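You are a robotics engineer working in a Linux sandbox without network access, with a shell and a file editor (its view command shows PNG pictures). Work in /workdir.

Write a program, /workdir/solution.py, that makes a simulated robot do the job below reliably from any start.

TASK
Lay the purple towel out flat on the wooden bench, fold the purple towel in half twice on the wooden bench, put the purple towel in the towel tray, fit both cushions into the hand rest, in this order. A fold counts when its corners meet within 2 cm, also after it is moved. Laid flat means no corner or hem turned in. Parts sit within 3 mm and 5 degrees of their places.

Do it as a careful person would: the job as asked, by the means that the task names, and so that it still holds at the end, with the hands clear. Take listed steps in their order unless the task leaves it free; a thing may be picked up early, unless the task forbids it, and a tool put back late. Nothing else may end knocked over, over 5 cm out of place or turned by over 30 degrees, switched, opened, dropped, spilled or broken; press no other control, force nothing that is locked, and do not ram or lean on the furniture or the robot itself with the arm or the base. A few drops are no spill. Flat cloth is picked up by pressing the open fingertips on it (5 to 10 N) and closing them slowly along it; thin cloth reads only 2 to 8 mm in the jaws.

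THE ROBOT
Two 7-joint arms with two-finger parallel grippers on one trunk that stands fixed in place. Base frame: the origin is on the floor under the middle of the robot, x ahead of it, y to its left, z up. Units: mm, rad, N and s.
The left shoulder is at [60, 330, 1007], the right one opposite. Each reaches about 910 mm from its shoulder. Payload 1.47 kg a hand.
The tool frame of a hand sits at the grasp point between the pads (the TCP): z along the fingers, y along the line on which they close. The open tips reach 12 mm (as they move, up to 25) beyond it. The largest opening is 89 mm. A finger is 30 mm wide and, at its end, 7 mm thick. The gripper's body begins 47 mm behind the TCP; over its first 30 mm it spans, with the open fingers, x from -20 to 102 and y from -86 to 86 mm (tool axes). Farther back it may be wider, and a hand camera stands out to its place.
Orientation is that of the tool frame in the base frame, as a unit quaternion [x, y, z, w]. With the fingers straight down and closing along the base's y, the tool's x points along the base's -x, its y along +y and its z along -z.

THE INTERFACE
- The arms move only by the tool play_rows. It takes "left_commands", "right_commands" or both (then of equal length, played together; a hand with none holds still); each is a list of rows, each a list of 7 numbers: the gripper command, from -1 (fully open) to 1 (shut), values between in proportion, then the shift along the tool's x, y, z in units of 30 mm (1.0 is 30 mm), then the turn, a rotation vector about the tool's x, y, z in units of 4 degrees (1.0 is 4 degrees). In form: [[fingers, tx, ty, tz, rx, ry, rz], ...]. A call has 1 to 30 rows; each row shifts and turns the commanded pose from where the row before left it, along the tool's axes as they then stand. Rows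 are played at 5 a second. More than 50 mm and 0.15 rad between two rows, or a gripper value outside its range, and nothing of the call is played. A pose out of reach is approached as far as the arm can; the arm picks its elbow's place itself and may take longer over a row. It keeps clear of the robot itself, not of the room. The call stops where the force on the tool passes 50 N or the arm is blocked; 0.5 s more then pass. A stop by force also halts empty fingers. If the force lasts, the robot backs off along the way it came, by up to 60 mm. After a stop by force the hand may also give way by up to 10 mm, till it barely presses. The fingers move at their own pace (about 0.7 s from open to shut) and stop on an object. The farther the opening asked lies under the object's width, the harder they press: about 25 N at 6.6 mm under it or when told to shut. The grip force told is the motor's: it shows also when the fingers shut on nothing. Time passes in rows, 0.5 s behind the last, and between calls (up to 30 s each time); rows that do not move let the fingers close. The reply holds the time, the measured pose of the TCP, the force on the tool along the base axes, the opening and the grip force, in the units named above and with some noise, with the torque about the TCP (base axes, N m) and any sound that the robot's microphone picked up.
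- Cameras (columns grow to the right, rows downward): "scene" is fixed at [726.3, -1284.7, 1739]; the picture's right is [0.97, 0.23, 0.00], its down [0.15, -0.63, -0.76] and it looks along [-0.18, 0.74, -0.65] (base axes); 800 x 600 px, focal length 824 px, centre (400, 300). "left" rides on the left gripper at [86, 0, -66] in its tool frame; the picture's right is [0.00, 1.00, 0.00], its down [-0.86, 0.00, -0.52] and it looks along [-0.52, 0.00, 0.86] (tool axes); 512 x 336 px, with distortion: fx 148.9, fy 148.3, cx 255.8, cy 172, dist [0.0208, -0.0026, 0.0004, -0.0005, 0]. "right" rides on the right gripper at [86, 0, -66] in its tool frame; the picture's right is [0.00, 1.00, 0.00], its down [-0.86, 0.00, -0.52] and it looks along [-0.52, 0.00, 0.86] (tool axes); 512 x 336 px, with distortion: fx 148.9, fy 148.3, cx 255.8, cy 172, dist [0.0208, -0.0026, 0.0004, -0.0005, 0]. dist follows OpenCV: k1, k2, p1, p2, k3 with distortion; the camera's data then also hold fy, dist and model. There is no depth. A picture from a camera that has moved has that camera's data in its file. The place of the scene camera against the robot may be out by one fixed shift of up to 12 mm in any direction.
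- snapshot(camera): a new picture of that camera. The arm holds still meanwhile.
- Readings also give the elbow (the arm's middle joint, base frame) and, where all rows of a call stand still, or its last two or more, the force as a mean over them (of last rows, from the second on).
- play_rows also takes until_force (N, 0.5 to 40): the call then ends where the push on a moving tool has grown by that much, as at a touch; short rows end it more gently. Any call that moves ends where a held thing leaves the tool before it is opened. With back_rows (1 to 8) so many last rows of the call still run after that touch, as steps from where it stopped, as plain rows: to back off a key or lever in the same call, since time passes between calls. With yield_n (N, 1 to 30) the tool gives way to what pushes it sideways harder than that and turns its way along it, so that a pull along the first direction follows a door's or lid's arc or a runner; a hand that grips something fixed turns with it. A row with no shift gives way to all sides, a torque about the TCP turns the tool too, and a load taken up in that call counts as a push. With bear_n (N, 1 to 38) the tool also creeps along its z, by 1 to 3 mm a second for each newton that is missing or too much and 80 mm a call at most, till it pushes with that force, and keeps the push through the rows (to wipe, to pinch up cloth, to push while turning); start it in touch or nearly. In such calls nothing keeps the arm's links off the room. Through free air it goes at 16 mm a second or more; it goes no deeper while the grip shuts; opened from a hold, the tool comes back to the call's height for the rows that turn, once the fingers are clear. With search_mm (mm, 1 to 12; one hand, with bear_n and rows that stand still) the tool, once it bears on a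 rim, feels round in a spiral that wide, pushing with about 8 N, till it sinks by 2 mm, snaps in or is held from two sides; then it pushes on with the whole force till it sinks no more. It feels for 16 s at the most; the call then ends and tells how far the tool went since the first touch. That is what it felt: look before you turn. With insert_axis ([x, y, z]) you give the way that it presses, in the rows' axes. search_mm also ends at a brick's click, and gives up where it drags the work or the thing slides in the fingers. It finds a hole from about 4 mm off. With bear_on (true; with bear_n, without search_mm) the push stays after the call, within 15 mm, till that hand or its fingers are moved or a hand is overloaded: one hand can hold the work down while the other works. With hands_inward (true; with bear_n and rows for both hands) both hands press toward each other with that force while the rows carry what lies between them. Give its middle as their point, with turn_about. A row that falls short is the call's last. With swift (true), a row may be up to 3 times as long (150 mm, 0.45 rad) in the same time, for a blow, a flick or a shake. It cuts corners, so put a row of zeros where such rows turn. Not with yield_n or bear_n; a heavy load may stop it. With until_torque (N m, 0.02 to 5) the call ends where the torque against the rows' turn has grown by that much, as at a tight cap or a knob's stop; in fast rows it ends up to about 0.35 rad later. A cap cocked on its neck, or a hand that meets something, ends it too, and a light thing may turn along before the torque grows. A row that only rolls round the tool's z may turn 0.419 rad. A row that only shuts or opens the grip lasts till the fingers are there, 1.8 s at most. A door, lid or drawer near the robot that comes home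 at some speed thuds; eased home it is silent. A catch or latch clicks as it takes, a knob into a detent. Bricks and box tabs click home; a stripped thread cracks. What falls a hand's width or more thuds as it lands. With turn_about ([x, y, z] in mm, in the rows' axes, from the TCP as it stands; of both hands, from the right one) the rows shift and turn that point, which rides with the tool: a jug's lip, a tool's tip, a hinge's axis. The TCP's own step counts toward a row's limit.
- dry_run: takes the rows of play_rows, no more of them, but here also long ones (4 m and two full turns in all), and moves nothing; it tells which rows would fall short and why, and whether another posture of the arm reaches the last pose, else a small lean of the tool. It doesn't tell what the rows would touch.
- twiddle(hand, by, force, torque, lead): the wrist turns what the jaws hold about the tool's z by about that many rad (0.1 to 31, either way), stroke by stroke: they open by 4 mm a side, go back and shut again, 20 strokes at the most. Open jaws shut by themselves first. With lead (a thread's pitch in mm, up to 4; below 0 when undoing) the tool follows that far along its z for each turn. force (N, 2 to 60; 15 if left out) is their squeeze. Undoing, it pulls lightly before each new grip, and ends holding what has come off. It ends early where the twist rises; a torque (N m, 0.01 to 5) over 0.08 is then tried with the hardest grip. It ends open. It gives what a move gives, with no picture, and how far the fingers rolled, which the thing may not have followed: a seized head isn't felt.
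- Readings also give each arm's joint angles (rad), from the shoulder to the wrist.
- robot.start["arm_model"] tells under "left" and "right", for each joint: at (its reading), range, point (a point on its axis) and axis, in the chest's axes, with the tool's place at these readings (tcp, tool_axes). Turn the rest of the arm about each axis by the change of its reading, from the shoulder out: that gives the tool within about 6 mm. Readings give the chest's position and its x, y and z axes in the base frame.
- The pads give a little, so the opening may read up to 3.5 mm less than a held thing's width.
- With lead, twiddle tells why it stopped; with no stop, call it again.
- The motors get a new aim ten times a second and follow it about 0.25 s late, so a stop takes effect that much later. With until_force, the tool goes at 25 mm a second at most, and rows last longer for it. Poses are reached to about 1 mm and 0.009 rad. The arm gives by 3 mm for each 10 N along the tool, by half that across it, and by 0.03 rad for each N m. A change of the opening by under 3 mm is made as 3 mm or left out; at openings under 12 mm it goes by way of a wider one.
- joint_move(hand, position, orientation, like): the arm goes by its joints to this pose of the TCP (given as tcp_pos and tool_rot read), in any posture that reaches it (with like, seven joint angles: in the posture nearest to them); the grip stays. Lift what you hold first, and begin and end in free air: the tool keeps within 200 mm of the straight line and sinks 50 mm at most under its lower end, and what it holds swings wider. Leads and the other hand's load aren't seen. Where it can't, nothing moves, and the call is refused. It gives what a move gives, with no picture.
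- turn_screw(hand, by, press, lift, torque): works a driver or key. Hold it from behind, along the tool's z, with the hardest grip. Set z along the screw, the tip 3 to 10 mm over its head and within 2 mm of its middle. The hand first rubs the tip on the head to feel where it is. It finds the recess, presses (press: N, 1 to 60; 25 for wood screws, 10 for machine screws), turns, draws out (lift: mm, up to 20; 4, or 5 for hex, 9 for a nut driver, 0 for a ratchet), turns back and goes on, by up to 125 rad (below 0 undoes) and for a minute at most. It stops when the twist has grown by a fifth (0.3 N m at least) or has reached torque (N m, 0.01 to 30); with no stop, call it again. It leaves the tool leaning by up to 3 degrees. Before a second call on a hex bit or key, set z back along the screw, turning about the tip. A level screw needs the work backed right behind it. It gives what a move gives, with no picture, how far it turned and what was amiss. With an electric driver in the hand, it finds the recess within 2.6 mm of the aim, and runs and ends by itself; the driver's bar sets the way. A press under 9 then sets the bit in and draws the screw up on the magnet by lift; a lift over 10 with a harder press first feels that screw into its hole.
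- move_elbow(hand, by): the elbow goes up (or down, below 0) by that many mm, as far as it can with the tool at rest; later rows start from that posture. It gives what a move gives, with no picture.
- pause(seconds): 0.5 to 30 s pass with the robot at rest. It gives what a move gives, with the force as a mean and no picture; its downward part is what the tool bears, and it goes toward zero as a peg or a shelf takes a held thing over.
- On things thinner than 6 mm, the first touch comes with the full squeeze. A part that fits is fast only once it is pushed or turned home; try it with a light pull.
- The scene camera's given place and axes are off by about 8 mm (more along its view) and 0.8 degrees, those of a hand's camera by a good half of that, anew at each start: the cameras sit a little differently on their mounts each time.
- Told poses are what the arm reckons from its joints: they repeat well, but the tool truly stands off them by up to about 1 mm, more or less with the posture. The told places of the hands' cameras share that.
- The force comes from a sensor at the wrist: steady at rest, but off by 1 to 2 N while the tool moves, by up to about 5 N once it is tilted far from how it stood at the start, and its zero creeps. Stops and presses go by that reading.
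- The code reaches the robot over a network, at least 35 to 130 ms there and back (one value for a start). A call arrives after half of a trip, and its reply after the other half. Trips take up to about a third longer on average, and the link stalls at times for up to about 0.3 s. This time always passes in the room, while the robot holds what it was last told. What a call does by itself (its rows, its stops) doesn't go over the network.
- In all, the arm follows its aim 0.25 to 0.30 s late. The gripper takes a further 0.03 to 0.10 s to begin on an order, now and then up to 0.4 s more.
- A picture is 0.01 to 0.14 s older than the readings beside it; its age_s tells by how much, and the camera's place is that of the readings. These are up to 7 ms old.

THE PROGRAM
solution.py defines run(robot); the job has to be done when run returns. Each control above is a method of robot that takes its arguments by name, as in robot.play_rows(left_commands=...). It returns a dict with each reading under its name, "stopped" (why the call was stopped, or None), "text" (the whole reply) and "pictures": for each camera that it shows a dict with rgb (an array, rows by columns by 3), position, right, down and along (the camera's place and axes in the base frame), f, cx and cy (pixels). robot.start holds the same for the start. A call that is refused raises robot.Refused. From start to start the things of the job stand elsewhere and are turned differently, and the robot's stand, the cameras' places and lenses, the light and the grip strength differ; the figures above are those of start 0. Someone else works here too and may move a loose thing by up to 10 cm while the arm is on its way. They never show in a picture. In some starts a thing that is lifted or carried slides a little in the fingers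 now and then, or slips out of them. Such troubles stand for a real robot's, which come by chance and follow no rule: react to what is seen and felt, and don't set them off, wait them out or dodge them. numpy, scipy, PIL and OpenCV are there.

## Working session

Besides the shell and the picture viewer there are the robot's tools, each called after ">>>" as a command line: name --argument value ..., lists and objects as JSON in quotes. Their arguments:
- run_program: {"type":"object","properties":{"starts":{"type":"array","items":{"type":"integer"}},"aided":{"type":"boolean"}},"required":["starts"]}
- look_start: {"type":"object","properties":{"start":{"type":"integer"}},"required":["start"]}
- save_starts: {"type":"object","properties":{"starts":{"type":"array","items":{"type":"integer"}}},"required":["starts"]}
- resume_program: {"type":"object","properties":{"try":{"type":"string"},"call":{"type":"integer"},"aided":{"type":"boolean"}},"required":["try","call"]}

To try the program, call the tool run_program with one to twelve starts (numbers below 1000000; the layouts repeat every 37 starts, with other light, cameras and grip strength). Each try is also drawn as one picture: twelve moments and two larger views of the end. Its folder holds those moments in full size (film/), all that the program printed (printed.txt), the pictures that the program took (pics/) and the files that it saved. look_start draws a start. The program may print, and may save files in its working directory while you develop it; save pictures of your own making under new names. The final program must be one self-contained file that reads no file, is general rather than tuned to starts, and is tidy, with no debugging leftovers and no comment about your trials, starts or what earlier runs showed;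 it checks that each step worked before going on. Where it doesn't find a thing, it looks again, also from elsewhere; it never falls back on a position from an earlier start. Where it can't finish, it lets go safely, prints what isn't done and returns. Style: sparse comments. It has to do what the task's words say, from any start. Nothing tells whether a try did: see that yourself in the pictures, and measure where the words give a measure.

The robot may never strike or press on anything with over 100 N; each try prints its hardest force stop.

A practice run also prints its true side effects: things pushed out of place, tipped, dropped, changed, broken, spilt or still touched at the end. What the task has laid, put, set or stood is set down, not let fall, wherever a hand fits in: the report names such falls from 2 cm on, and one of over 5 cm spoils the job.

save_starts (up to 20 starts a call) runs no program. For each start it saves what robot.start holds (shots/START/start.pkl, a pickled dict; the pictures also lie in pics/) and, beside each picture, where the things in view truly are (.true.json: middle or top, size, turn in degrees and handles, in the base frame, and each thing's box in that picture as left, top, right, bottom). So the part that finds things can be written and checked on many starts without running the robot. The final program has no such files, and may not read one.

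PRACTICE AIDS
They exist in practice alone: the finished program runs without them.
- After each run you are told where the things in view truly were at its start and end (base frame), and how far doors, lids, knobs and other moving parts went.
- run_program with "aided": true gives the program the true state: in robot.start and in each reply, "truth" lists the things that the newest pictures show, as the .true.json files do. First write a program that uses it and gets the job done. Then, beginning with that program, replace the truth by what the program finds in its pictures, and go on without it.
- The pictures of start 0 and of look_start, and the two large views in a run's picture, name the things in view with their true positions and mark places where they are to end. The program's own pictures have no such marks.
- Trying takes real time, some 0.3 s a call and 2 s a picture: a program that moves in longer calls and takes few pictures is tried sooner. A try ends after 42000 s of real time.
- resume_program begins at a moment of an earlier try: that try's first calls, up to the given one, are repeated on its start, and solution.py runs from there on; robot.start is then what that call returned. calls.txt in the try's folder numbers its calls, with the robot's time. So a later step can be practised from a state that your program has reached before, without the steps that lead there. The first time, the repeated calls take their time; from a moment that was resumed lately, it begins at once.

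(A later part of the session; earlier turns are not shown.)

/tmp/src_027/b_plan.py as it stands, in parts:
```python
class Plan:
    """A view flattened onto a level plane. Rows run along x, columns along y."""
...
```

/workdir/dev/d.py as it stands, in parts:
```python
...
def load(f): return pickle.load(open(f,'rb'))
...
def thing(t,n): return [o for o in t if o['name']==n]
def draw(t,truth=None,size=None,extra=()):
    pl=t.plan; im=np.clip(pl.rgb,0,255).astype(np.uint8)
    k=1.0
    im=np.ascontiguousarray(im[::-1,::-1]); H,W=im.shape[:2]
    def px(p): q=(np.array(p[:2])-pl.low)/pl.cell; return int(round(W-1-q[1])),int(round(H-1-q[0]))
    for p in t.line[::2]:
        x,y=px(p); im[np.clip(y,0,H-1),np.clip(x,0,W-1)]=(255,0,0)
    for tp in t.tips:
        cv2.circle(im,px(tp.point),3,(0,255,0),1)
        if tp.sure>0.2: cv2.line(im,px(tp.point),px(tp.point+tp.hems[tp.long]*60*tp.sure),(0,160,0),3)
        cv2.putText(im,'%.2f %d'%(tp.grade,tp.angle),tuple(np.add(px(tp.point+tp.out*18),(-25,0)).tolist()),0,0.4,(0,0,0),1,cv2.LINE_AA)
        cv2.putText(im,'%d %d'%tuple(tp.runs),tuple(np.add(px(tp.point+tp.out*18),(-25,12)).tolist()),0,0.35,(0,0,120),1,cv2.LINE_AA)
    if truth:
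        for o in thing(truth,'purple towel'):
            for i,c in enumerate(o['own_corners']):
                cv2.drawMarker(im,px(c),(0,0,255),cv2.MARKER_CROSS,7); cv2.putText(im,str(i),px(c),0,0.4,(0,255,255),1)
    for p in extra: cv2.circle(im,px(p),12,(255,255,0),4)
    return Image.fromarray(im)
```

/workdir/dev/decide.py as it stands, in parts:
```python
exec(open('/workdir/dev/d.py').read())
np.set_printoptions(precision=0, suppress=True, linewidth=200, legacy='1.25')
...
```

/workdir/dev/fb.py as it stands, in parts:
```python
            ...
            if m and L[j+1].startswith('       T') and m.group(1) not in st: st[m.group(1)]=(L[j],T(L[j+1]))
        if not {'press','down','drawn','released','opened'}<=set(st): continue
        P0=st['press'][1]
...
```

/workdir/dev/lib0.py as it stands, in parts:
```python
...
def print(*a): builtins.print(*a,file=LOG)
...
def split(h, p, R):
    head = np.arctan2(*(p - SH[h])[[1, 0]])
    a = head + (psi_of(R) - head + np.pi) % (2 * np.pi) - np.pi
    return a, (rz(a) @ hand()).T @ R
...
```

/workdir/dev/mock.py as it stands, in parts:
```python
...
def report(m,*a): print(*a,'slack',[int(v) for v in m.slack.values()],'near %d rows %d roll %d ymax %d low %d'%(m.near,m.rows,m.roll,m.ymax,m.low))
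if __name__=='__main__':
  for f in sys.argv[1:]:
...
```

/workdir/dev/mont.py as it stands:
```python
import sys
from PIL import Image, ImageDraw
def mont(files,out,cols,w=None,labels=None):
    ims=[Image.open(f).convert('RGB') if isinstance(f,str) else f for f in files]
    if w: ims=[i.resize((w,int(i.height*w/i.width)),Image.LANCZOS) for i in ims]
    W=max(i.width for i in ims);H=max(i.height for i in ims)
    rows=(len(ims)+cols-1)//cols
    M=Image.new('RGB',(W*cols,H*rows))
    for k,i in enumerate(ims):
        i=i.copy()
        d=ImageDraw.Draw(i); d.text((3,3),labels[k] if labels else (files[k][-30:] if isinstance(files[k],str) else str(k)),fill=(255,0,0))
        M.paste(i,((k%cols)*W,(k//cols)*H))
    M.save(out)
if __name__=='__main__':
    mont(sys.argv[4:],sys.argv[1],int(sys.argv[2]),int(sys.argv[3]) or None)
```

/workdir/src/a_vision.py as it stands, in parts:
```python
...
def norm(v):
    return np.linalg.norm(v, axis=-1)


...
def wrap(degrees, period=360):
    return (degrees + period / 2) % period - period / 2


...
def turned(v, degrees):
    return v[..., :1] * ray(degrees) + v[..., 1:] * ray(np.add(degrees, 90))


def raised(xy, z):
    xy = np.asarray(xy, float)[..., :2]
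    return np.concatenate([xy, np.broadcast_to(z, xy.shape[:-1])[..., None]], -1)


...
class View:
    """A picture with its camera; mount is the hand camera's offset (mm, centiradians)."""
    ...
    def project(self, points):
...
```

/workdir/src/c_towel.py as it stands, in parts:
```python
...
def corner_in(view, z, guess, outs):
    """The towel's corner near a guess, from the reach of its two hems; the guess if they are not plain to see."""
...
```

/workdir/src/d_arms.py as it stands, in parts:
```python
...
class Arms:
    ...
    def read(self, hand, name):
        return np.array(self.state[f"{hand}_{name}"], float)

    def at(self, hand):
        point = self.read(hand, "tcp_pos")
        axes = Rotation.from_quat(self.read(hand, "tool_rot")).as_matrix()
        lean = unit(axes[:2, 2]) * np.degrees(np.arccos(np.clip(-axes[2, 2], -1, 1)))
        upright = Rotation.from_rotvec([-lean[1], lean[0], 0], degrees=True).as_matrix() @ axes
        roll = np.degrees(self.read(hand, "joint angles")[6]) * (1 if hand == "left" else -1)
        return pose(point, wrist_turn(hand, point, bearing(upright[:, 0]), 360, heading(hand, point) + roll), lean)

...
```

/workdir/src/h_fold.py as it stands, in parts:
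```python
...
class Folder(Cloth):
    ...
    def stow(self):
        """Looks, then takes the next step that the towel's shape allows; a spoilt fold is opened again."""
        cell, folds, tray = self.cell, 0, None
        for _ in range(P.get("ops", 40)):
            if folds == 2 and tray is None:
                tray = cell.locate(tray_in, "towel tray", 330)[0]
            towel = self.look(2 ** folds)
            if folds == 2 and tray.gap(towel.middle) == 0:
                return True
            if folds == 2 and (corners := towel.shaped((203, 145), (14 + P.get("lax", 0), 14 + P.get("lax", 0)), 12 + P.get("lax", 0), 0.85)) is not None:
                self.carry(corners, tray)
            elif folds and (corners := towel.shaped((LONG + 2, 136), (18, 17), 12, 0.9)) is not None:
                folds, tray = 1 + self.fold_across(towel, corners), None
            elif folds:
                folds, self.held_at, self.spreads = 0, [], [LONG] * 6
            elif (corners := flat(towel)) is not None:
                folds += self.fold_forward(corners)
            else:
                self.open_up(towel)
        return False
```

```bash
cd /workdir && for s in 1 16; do echo == $s; grep -v "^       T\|elbow" runs/028_start$s/log.txt | grep "look\|^\* \(spread\|drag\|sides\)\|TXT\|shut" | sed 's/array//g; s/ sw[0-9]* F\[[^]]*\]//g; s/ wall=[0-9]*//' | cut -c1-175; done; python3 dev/decide.py runs/028_start1 runs/028_start16
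```

```text
== 1
   TXT[7] ['touch']
[12] look v01 area 0.27 [([337, 249], 0.0), ([342, 224], 0.0), ([365, 176], 0.01), ([441, 165], 0.23), ([484, 197], 0.0), ([531, 241], 0.0), ([358, 387], 0.02), ([326, 326], 0
* sides [214.1 175.7 160.1  99. ] 23.5 0.27
* drag left [519.  240.2] [ 470. -165.] 6 -89 False True
[16] shut t=32.5 l [519.8 240.3 767.5   6.5   0.4   0.3] w4.8 g19
[22] look v02 area 0.57 [([358, 94], 0.0), ([459, -183], 0.01), ([620, 118], 0.77), ([393, 280], 0.83)]
* sides [459.9  10.9 338.2 261. ] inf 0.58
* spread [(([411.7, 241.9]), 25, -50, True, 45), (([602.8, 117.5]), 3, -28, False, 45)] 280.0 False
[27] shut t=59.7 l [413.6 242.4 768.2  25.5   0.3  -0.2] w3.2 g12 r [603.2 118.5 769.    3.4   4.9   4. ] w1.5 g3
[32] look v03 area 0.61 [([347, 172], 0.0), ([355, 93], 0.0), ([467, -182], 0.01), ([518, -105], 0.0), ([623, 129], 0.54), ([398, 277], 0.64)]
* sides [457.7   5.2 345.  265.9] inf 0.61
* drag left [413.2 236.9] [ 470. -165.] -160 161 True False
[37] shut t=82.4 l [ 415.   236.9  767.8 -159.2    0.4   -0.2] w3.6 g28
[45] look v04 area 0.57 [([468, -203], 0.74), ([588, 24], 0.0), ([495, 266], 0.0), ([459, 279], 0.09), ([330, 41], 0.3)]
* sides [450.3  39.5 461.6  37.2] inf 0.58
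* spread [(([371.2,  28.7]), -107, 82, True, 45), (([ 467.2, -160.4]), 2, -117, True, 45)] 280.0 True
[50] shut t=115.4 l [ 372.6   27.5  772.6 -107.8    0.5    0.1] w2.9 g12 r [ 469.3 -160.8  767.9    2.1    0.2    0.2] w4.0 g10
   TXT[51] ['stopped in row 7 (left hand): the held thing left the tool; the commanded pose is now the measured one']
[62] look v05 area 0.40 [([404, -169], 0.01), ([482, -187], 0.0), ([484, 116], 0.5), ([451, 90], 0.0), ([374, 60], 0.54)]
* sides [227.4 140.3 277.9 132.9] 38.0 0.41
* drag left [406.5  31.8] [ 470. -165.] -132 133 True False
[67] shut t=153.1 l [ 407.7   30.   770.6 -131.9    0.1   -0.2] w5.1 g18
[74] look v06 area 0.42 [([473, -208], 0.0), ([503, -205], 0.09), ([529, -113], 0.0), ([576, 49], 0.02), ([527, 220], 0.03), ([499, 223], 0.01), ([344, -81], 0.56)]
* sides [368.5 145.9 416.1  30.2] inf 0.43
* drag left [387.4 -87.9] [ 470. -165.] -99 101 True False
[78] shut t=184.0 l [387.7 -90.2 767.9 -99.2   0.5  -0.2] w3.2 g12
[85] look v07 area 0.62 [([336, 28], 0.0), ([464, -181], 0.67), ([534, -137], 0.06), ([541, 230], 0.0), ([490, 309], 0.56), ([402, 260], 0.0)]
* sides [440.7  86.6 446.9 103.9] 56.4 0.63
* drag left [479.6 267.8] [ 470. -165.] -15 -164 True False
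[90] shut t=214.9 l [481.3 268.  768.3 -14.7   0.1  -0.4] w3.2 g11
[99] look v08 area 0.53 [([425, -166], 0.0), ([467, -187], 0.29), ([563, -36], 0.02), ([387, 256], 0.15), ([346, 236], 0.02)]
* sides [410.5  46.4 437.1  46.4] inf 0.53
* drag left [ 455.5 -146.2] [ 470. -165.] 16 -15 True False
[103] shut t=245.6 l [ 457.3 -146.9  767.9   16.1    0.1   -0.2] w3.2 g28
[110] look v09 area 0.74 [([326, 10], 0.0), ([464, -204], 0.91), ([596, -103], 0.3), ([479, 288], 0.87), ([395, 238], 0.0)]
* sides [446.6 169.6 405.7 102.3] 60.0 0.75
* spread [(([470.5, 246.5]), -12, -33, True, 45), (([556., -88.]), 68, -23, True, 45)] 400.0 False
[116] shut t=279.4 l [472.6 246.8 768.2 -12.3   0.5  -0. ] w4.0 g4 r [559.2 -87.5 770.7  68.1   0.9   0.2] w6.5 g22
== 16
   TXT[8] ['touch']
[13] look v01 area 0.29 [([320, 49], 0.08), ([385, 28], 0.0), ([456, 42], 0.01), ([496, 79], 0.0), ([404, 287], 0.29), ([341, 227], 0.0), ([320, 130], 0.0)]
* sides [140.5 170.3 212.2 149.1] 17.6 0.29
* drag left [454.6  89.5] [ 470. -165.] 77 -65 True True
[17] shut t=33.3 l [455.8  88.6 774.3  76.9   0.2  -0.3] w6.4 g14
[23] look v02 area 0.56 [([432, -208], 0.09), ([629, 33], 0.86), ([405, 189], 0.53), ([341, 84], 0.0), ([338, 42], 0.0)]
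* sides [389.5  65.2 253.3 262.5] inf 0.57
* spread [(([417.7, 148. ]), 17, -42, True, 45), (([587.3,  26.1]), -80, -35, True, 45)] 280.0 False
[27] shut t=53.6 l [419.6 147.5 768.4  17.    0.3   0.1] w3.2 g24 r [589.6  28.  767.7 -80.3   0.1   0.1] w4.8 g15
   TXT[29] ['touch']
[35] look v03 area 0.97 [([453, -180], 0.78), ([781, -54], 0.05), ([732, 218], 0.86), ([356, 81], 0.79)]
* sides [278.6 350.5 280.5 397.3] 15.7 0.99
* spread [(([709.7, 182.3]), -31, 166, True, 45), (([395.6,  64.1]), 67, -22, True, 45)] 400.0 True
[40] shut t=91.1 l [712.  182.2 768.4 -31.4   0.4   0. ] w5.2 g5 r [396.1  65.8 768.   66.9   0.4   0.3] w3.2 g24
[51] look v04 area 1.00 [([422, -163], 0.94), ([702, -159], 0.97), ([708, 238], 0.66), ([437, 239], 0.92)]
* sides [403.9 280.4 397.1 272.3] 4.4 1.01
[58] shut t=128.8 l [676.3 217.5 768.1  89.2   0.4  -0.1] w4.8 g24 r [ 672.8 -142.6  769.5  -89.2    1.1    0.1] w6.8 g13
[73] look v05 area 0.50 [([422, -164], 0.0), ([533, -175], 0.83), ([580, 230], 0.66), ([439, 237], 0.87), ([398, -146], 0.01)]
* sides [404.5 136.2 406.1 140.8] 15.4 1.02
[75] look v06 area 0.51 [([397, -149], 0.08), ([423, -165], 0.0), ([534, -177], 0.73), ([581, 232], 0.59), ([439, 240], 0.87)]
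* sides [406.4 139.4 410.7 143. ] 15.0 0.52
* drag left [466.3 206.8] [ 470. -165.] -141 143 True False
[80] shut t=158.7 l [ 467.7  207.   771.5 -141.4    0.3   -0. ] w4.0 g24
[88] look v07 area 0.44 [([377, -141], 0.36), ([479, -201], 0.85), ([609, 16], 0.01), ([550, 193], 0.0), ([510, 209], 0.05), ([448, 103], 0.01)]
* sides [365.1 114.4 396.2  45.9] inf 0.44
* drag left [ 472.4 -158.9] [ 470. -165.] 9 -8 True False
[92] shut t=182.8 l [ 473.6 -159.9  771.5    9.2    0.3   -0.4] w3.2 g23
[99] look v08 area 0.63 [([394, -129], 0.0), ([471, -202], 0.87), ([612, 8], 0.0), ([554, 243], 0.01), ([467, 268], 0.78), ([396, 121], 0.0)]
* sides [402.7 110.3 454.8  95.5] 57.4 0.64
* drag left [484.  229.2] [ 470. -165.] -157 158 True False
[104] shut t=210.3 l [ 485.9  228.5  768.  -156.7    0.5   -0. ] w4.0 g24
[113] look v09 area 0.47 [([354, -64], 0.0), ([475, -192], 0.32), ([537, 48], 0.21), ([505, 188], 0.0), ([425, 282], 0.0)]
* sides [454.8  41.8 465.3  22.8] inf 0.48
* drag left [ 466.2 -150.8] [ 470. -165.] 13 -11 True False
[117] shut t=237.1 l [ 465.7 -153.1  768.9   12.5    0.    -0.2] w4.4 g24
[124] look v10 area 0.58 [([476, -206], 0.79), ([599, 158], 0.21), ([464, 242], 0.0), ([343, 29], 0.92)]
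* sides [466.7  62.1 335.9 178.2] 70.2 0.59
* spread [(([384.8,  18.3]), -105, 80, True, 45), (([ 480.7, -163.5]), -6, -109, True, 45)] 280.0 True
[129] shut t=265.0 l [ 385.9   17.9  768.  -104.2    0.4   -0.5] w4.4 g24 r [ 483.1 -164.1  767.9   -6.1    0.7   -0. ] w3.6 g24
   TXT[131] ['touch']
```

View /workdir/view/a.png

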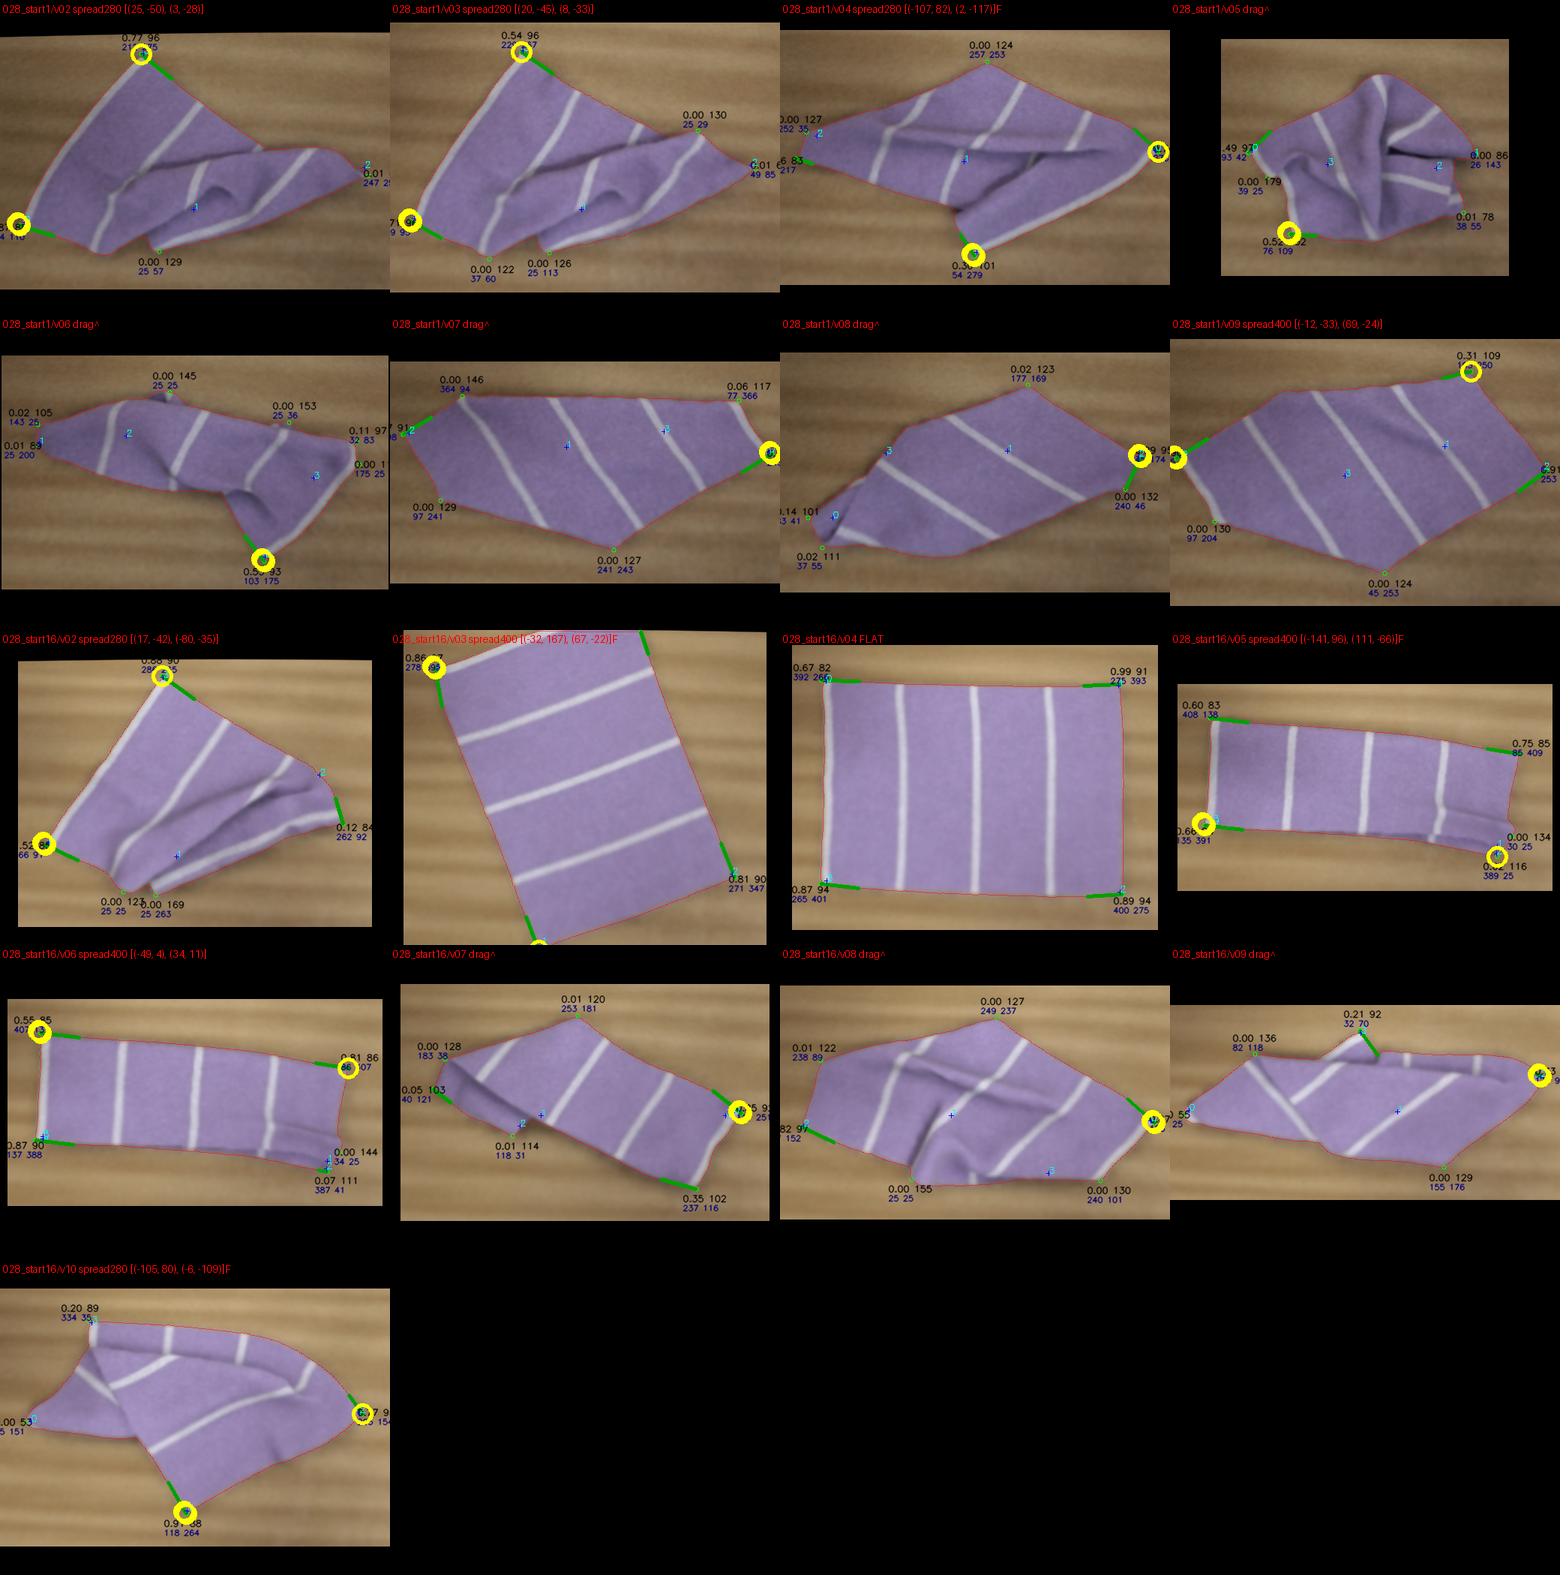

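```bash
cd /workdir && cat > /tmp/v5.py <<'EOF'
exec(open('/workdir/dev/d.py').read())
np.set_printoptions(precision=0,legacy='1.25')
def cases(runs):
  for r in runs:
    for f in sorted(glob.glob('/workdir/runs/%s*/c*_released[12][lr].pkl'%r))+sorted(glob.glob('/workdir/runs/%s*/p*_stack.pkl'%r)):
        d=load(f); p,t,m=d[:3]; v=View(p,m); C=np.array(thing(t,'purple towel')[0]['own_corners'],float)
        tag=f[-6:-4] if 'released' in f else 'tray' if C[:,1].mean()<-235 and C[:,0].mean()<420 and 'p01' not in f else 'bench'
        if v.place[2]>950: continue
        if tag[0]=='1':
            idx=np.argsort(norm(C[:,:2]-d[3][:2]))[:2]; outs=np.array([[-1,0],[0,1 if tag=='1l' else -1.]]); z=751
        else:
            idx=np.arange(4); outs=np.array([[-1,0],[0,-1.]]) if tag!='tray' else np.array([[0,1.],[-1,0]]); z=758 if tag!='tray' else 762
        if tag=='tray': outs=turned(outs,wrap(thing(t,'towel tray')[0]['yaw']+90,180))
        S=C[idx]; S=S[np.argsort(S[:,2])]; O=(S[:,:2]@outs.T).max(0)
        yield f[14:].split('/')[0].replace('start','')+' '+tag, tag, v, z, O@outs, outs, O-S[-1,:2]@outs.T, norm(S[:,None,:2]-S[:,:2]).max()
if __name__=='__main__':
  ims=[];labs=[]
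  for name,tag,v,z,O,outs,step,spread in cases(sys.argv[2:]):
    if tag not in sys.argv[1].split(','): continue
    a,b=np.meshgrid(np.arange(-55,15,0.4),np.arange(15,-55,-0.4))
    uv=v.project(raised(O+a[...,None]*outs[0]+b[...,None]*outs[1],z)).astype(np.float32)
    im=cv2.remap(v.rgb,uv[...,0],uv[...,1],cv2.INTER_CUBIC); im=np.clip(im*170/np.median(im[80:,:90,2]),0,255).astype(np.uint8)
    ims.append(Image.fromarray(im)); labs.append('%s %d,%d'%(name,*step))
  mont(ims,'/workdir/view/a.png',9,175,labs)
EOF
python3 /tmp/v5.py 1l,1r,2l 027 028
```

```text
(no output)
```

View /workdir/view/a.png

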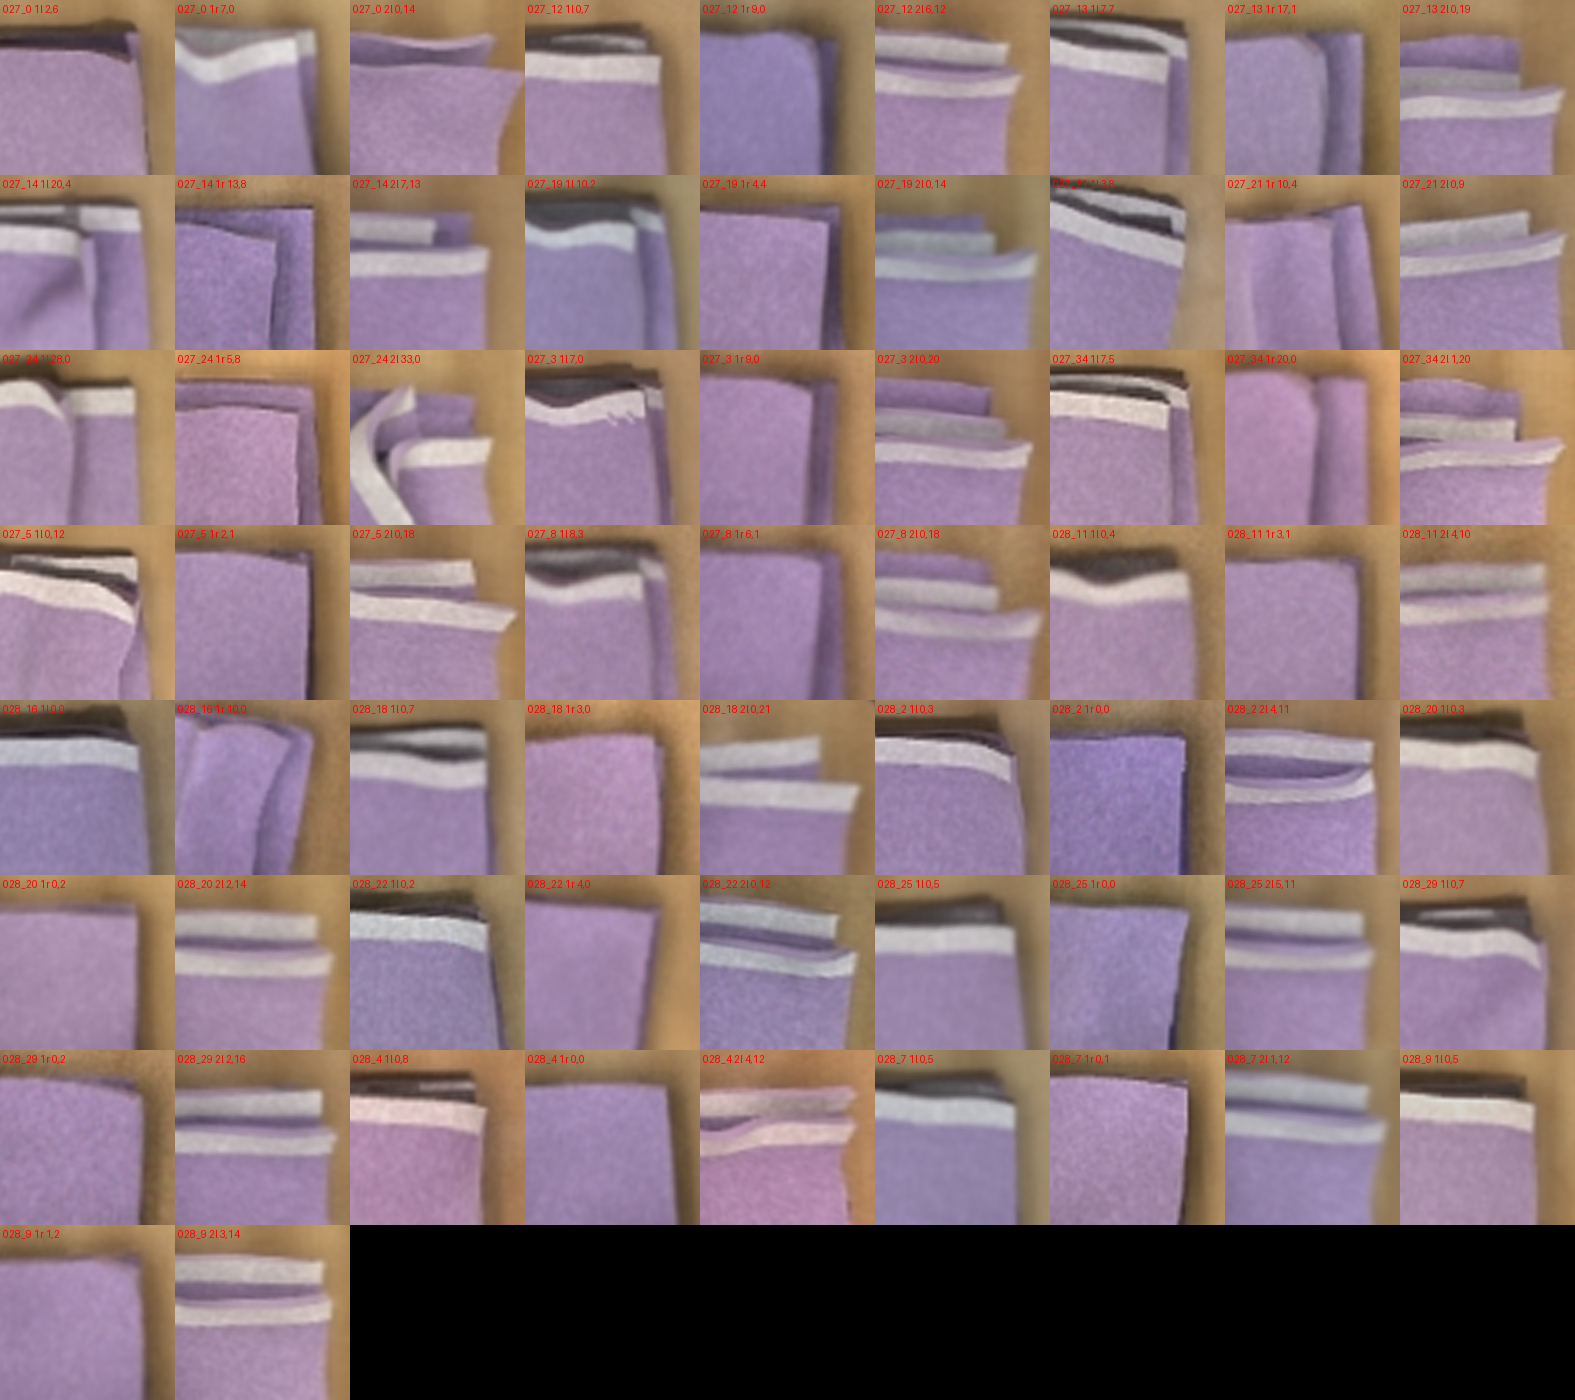

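```bash
cd /workdir && cat > /tmp/v6.py <<'EOF'
__name__='x'
exec(open('/tmp/v5.py').read())
def stagger(view, z, corner, outs, thr):
    plan, depths, found = Plan(view, corner - 70, corner + 70, z, 0.5), np.arange(44, -8, -0.5), []
    for out, side in (outs, outs[::-1]):
        light = plan.at(plan.light, corner - depths[:, None, None] * out - np.arange(32, 46)[:, None] * side).mean(1)
        drop = light[:-8] - light[8:]
        edges = (drop > thr) & (drop == ndimage.maximum_filter1d(drop, 9))
        found.append(max(depths[4:-4][edges], default=0))
    return np.array(found)
R={}
for name,tag,v,z,O,outs,step,spread in cases(['027','028']):
    c=corner_in(v,z,O+(3,-4),outs)
    R.setdefault(tag,[]).append('%s o%s true%s %s %s'%(name.split()[0][2:],(c-O)@outs.T,step,stagger(v,z,c,outs,0.07),stagger(v,z,c,outs,0.12)))
import re
for k in R:
    print(k); L=[re.sub(r'\[ +','[',re.sub(r' +',' ',x.replace('.',''))).ljust(50) for x in R[k]]
    for i in range(0,len(L),2): print('  ',*L[i:i+2])
EOF
python3 /tmp/v6.py
```

```text
1l
   7_0 o[0 1] true[2 6] [-1 5] [-1 5]                 7_12 o[-2 -7] true[0 7] [-2 -1] [-2 -1]           
   7_13 o[-0 0] true[7 7] [8 4] [8 4]                 7_14 o[2 1] true[20 4] [19 42] [19 7]             
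   7_19 o[2 -2] true[10 2] [10 4] [10 4]              7_21 o[4 2] true[3 8] [0 5] [0 5]                 
   7_24 o[-2 -2] true[28 0] [26 -4] [26 -4]           7_3 o[0 -2] true[7 0] [3 4] [3 4]                 
   7_34 o[0 0] true[7 5] [8 2] [8 2]                  7_5 o[0 0] true[0 12] [6 6] [0 6]                 
   7_8 o[2 -3] true[8 3] [8 4] [8 4]                  8_11 o[2 -6] true[0 4] [-1 2] [-1 2]              
   8_16 o[2 -2] true[0 0] [-2 -2] [-2 -2]             8_18 o[0 -11] true[0 7] [1 -4] [1 -4]             
   8_2 o[2 -4] true[0 3] [-3 -4] [-3 -4]              8_20 o[0 -4] true[0 3] [-4 -2] [-4 -2]            
   8_22 o[1 -4] true[0 2] [-2 -3] [-2 -3]             8_25 o[2 -6] true[0 5] [-2 -1] [-2 -1]            
   8_29 o[4 -8] true[0 7] [0 -2] [0 -2]               8_4 o[-2 -6] true[0 8] [0 -3] [0 -3]              
   8_7 o[2 -5] true[0 5] [0 -2] [0 -2]                8_9 o[-2 -6] true[0 5] [-2 -3] [-2 -3]            
1r
   7_0 o[0 0] true[7 0] [2 8] [2 8]                   7_12 o[-2 2] true[9 0] [5 0] [5 0]                
   7_13 o[-0 2] true[17 1] [16 2] [16 2]              7_14 o[-0 2] true[13 8] [17 8] [17 8]             
   7_19 o[-0 2] true[4 4] [6 3] [6 3]                 7_21 o[2 1] true[10 4] [12 4] [12 4]              
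   7_24 o[0 2] true[5 8] [6 10] [6 10]                7_3 o[-2 2] true[9 0] [10 -1] [10 -1]             
   7_34 o[1 4] true[20 0] [21 -3] [21 -3]             7_5 o[-2 4] true[2 1] [0 0] [0 0]                 
   7_8 o[0 4] true[6 1] [10 1] [10 1]                 8_11 o[-2 2] true[3 1] [1 2] [1 2]                
   8_16 o[-2 6] true[10 0] [21 2] [21 2]              8_18 o[-0 2] true[3 0] [1 2] [1 2]                
   8_2 o[-2 2] true[0 0] [2 3] [2 3]                  8_20 o[-0 3] true[0 2] [0 3] [0 3]                
   8_22 o[-2 2] true[4 0] [6 -0] [6 -0]               8_25 o[-2 2] true[0 0] [4 0] [4 0]                
   8_29 o[2 4] true[0 2] [0 0] [0 0]                  8_4 o[2 1] true[0 0] [-2 0] [-2 0]                
   8_7 o[-0 3] true[0 1] [1 -2] [1 -2]                8_9 o[0 2] true[1 2] [-2 1] [-2 1]                
2l
   7_0 o[12 -0] true[0 14] [6 10] [6 10]              7_12 o[1 -2] true[6 12] [4 11] [0 11]             
   7_13 o[-8 0] true[0 19] [0 24] [0 24]              7_14 o[-2 -0] true[7 13] [-0 15] [-0 15]          
   7_19 o[8 -10] true[0 14] [0 11] [0 11]             7_21 o[9 -2] true[0 9] [0 16] [0 16]              
   7_24 o[-4 -3] true[33 0] [38 27] [38 27]           7_3 o[-6 1] true[0 20] [0 22] [0 22]              
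   7_34 o[-8 -0] true[1 20] [0 23] [0 23]             7_5 o[2 0] true[0 18] [0 13] [0 13]               
   7_8 o[-7 2] true[0 18] [0 22] [0 22]               8_11 o[3 -2] true[4 10] [0 12] [0 12]             
   8_18 o[2 -0] true[0 21] [-2 16] [-2 16]            8_2 o[3 -0] true[4 11] [-2 16] [-2 16]            
   8_20 o[4 -2] true[2 14] [0 14] [0 14]              8_22 o[3 0] true[0 12] [0 12] [0 12]              
   8_25 o[2 0] true[5 11] [2 13] [0 13]               8_29 o[6 -2] true[2 16] [0 14] [0 14]             
   8_4 o[4 -1] true[4 12] [2 14] [0 14]               8_7 o[6 2] true[1 12] [0 12] [0 12]               
   8_9 o[5 0] true[3 14] [0 16] [0 16]               
bench
   7_12 o[-3 2] true[6 12] [4 22] [4 22]              7_13 o[0 1] true[0 19] [-2 29] [-2 29]            
   7_14 o[-2 1] true[7 13] [4 18] [4 18]              7_19 o[-2 0] true[0 14] [-4 24] [-4 24]           
   7_21 o[0 -0] true[0 9] [-4 20] [-4 20]             7_24 o[-1 -2] true[33 0] [-2 24] [-2 24]          
   7_3 o[-2 2] true[0 20] [-2 27] [-2 27]             7_34 o[0 2] true[1 20] [-0 30] [-0 30]            
   7_34 o[-3 4] true[4 25] [0 0] [0 0]                7_5 o[-2 0] true[0 18] [-0 15] [-0 15]            
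   7_8 o[-2 4] true[0 18] [-4 26] [-4 26]            
tray
   7_12 o[14 7] true[5 18] [17 28] [17 28]            7_13 o[13 8] true[0 30] [26 42] [26 42]           
   7_14 o[5 5] true[37 14] [39 20] [39 20]            7_19 o[16 10] true[0 23] [14 36] [14 36]          
   7_21 o[11 4] true[0 19] [12 25] [12 25]            7_24 o[6 8] true[0 26] [42 42] [42 42]            
   7_3 o[15 9] true[5 25] [20 38] [20 38]             7_5 o[3 6] true[0 19] [4 28] [4 28]               
   7_8 o[9 8] true[0 28] [25 42] [25 42]              8_11 o[13 4] true[14 19] [26 26] [26 26]          
   8_18 o[14 -1] true[6 19] [17 21] [17 21]           8_2 o[1 2] true[0 13] [26 3] [26 3]               
   8_20 o[5 13] true[34 14] [38 29] [38 29]           8_22 o[13 12] true[13 13] [24 27] [24 27]         
   8_25 o[12 12] true[8 19] [18 31] [18 31]           8_29 o[10 10] true[7 21] [18 32] [18 32]          
   8_4 o[13 6] true[7 14] [20 22] [20 22]             8_7 o[6 6] true[22 17] [28 24] [28 24]            
   8_9 o[15 7] true[20 16] [30 25] [30 25]           
```

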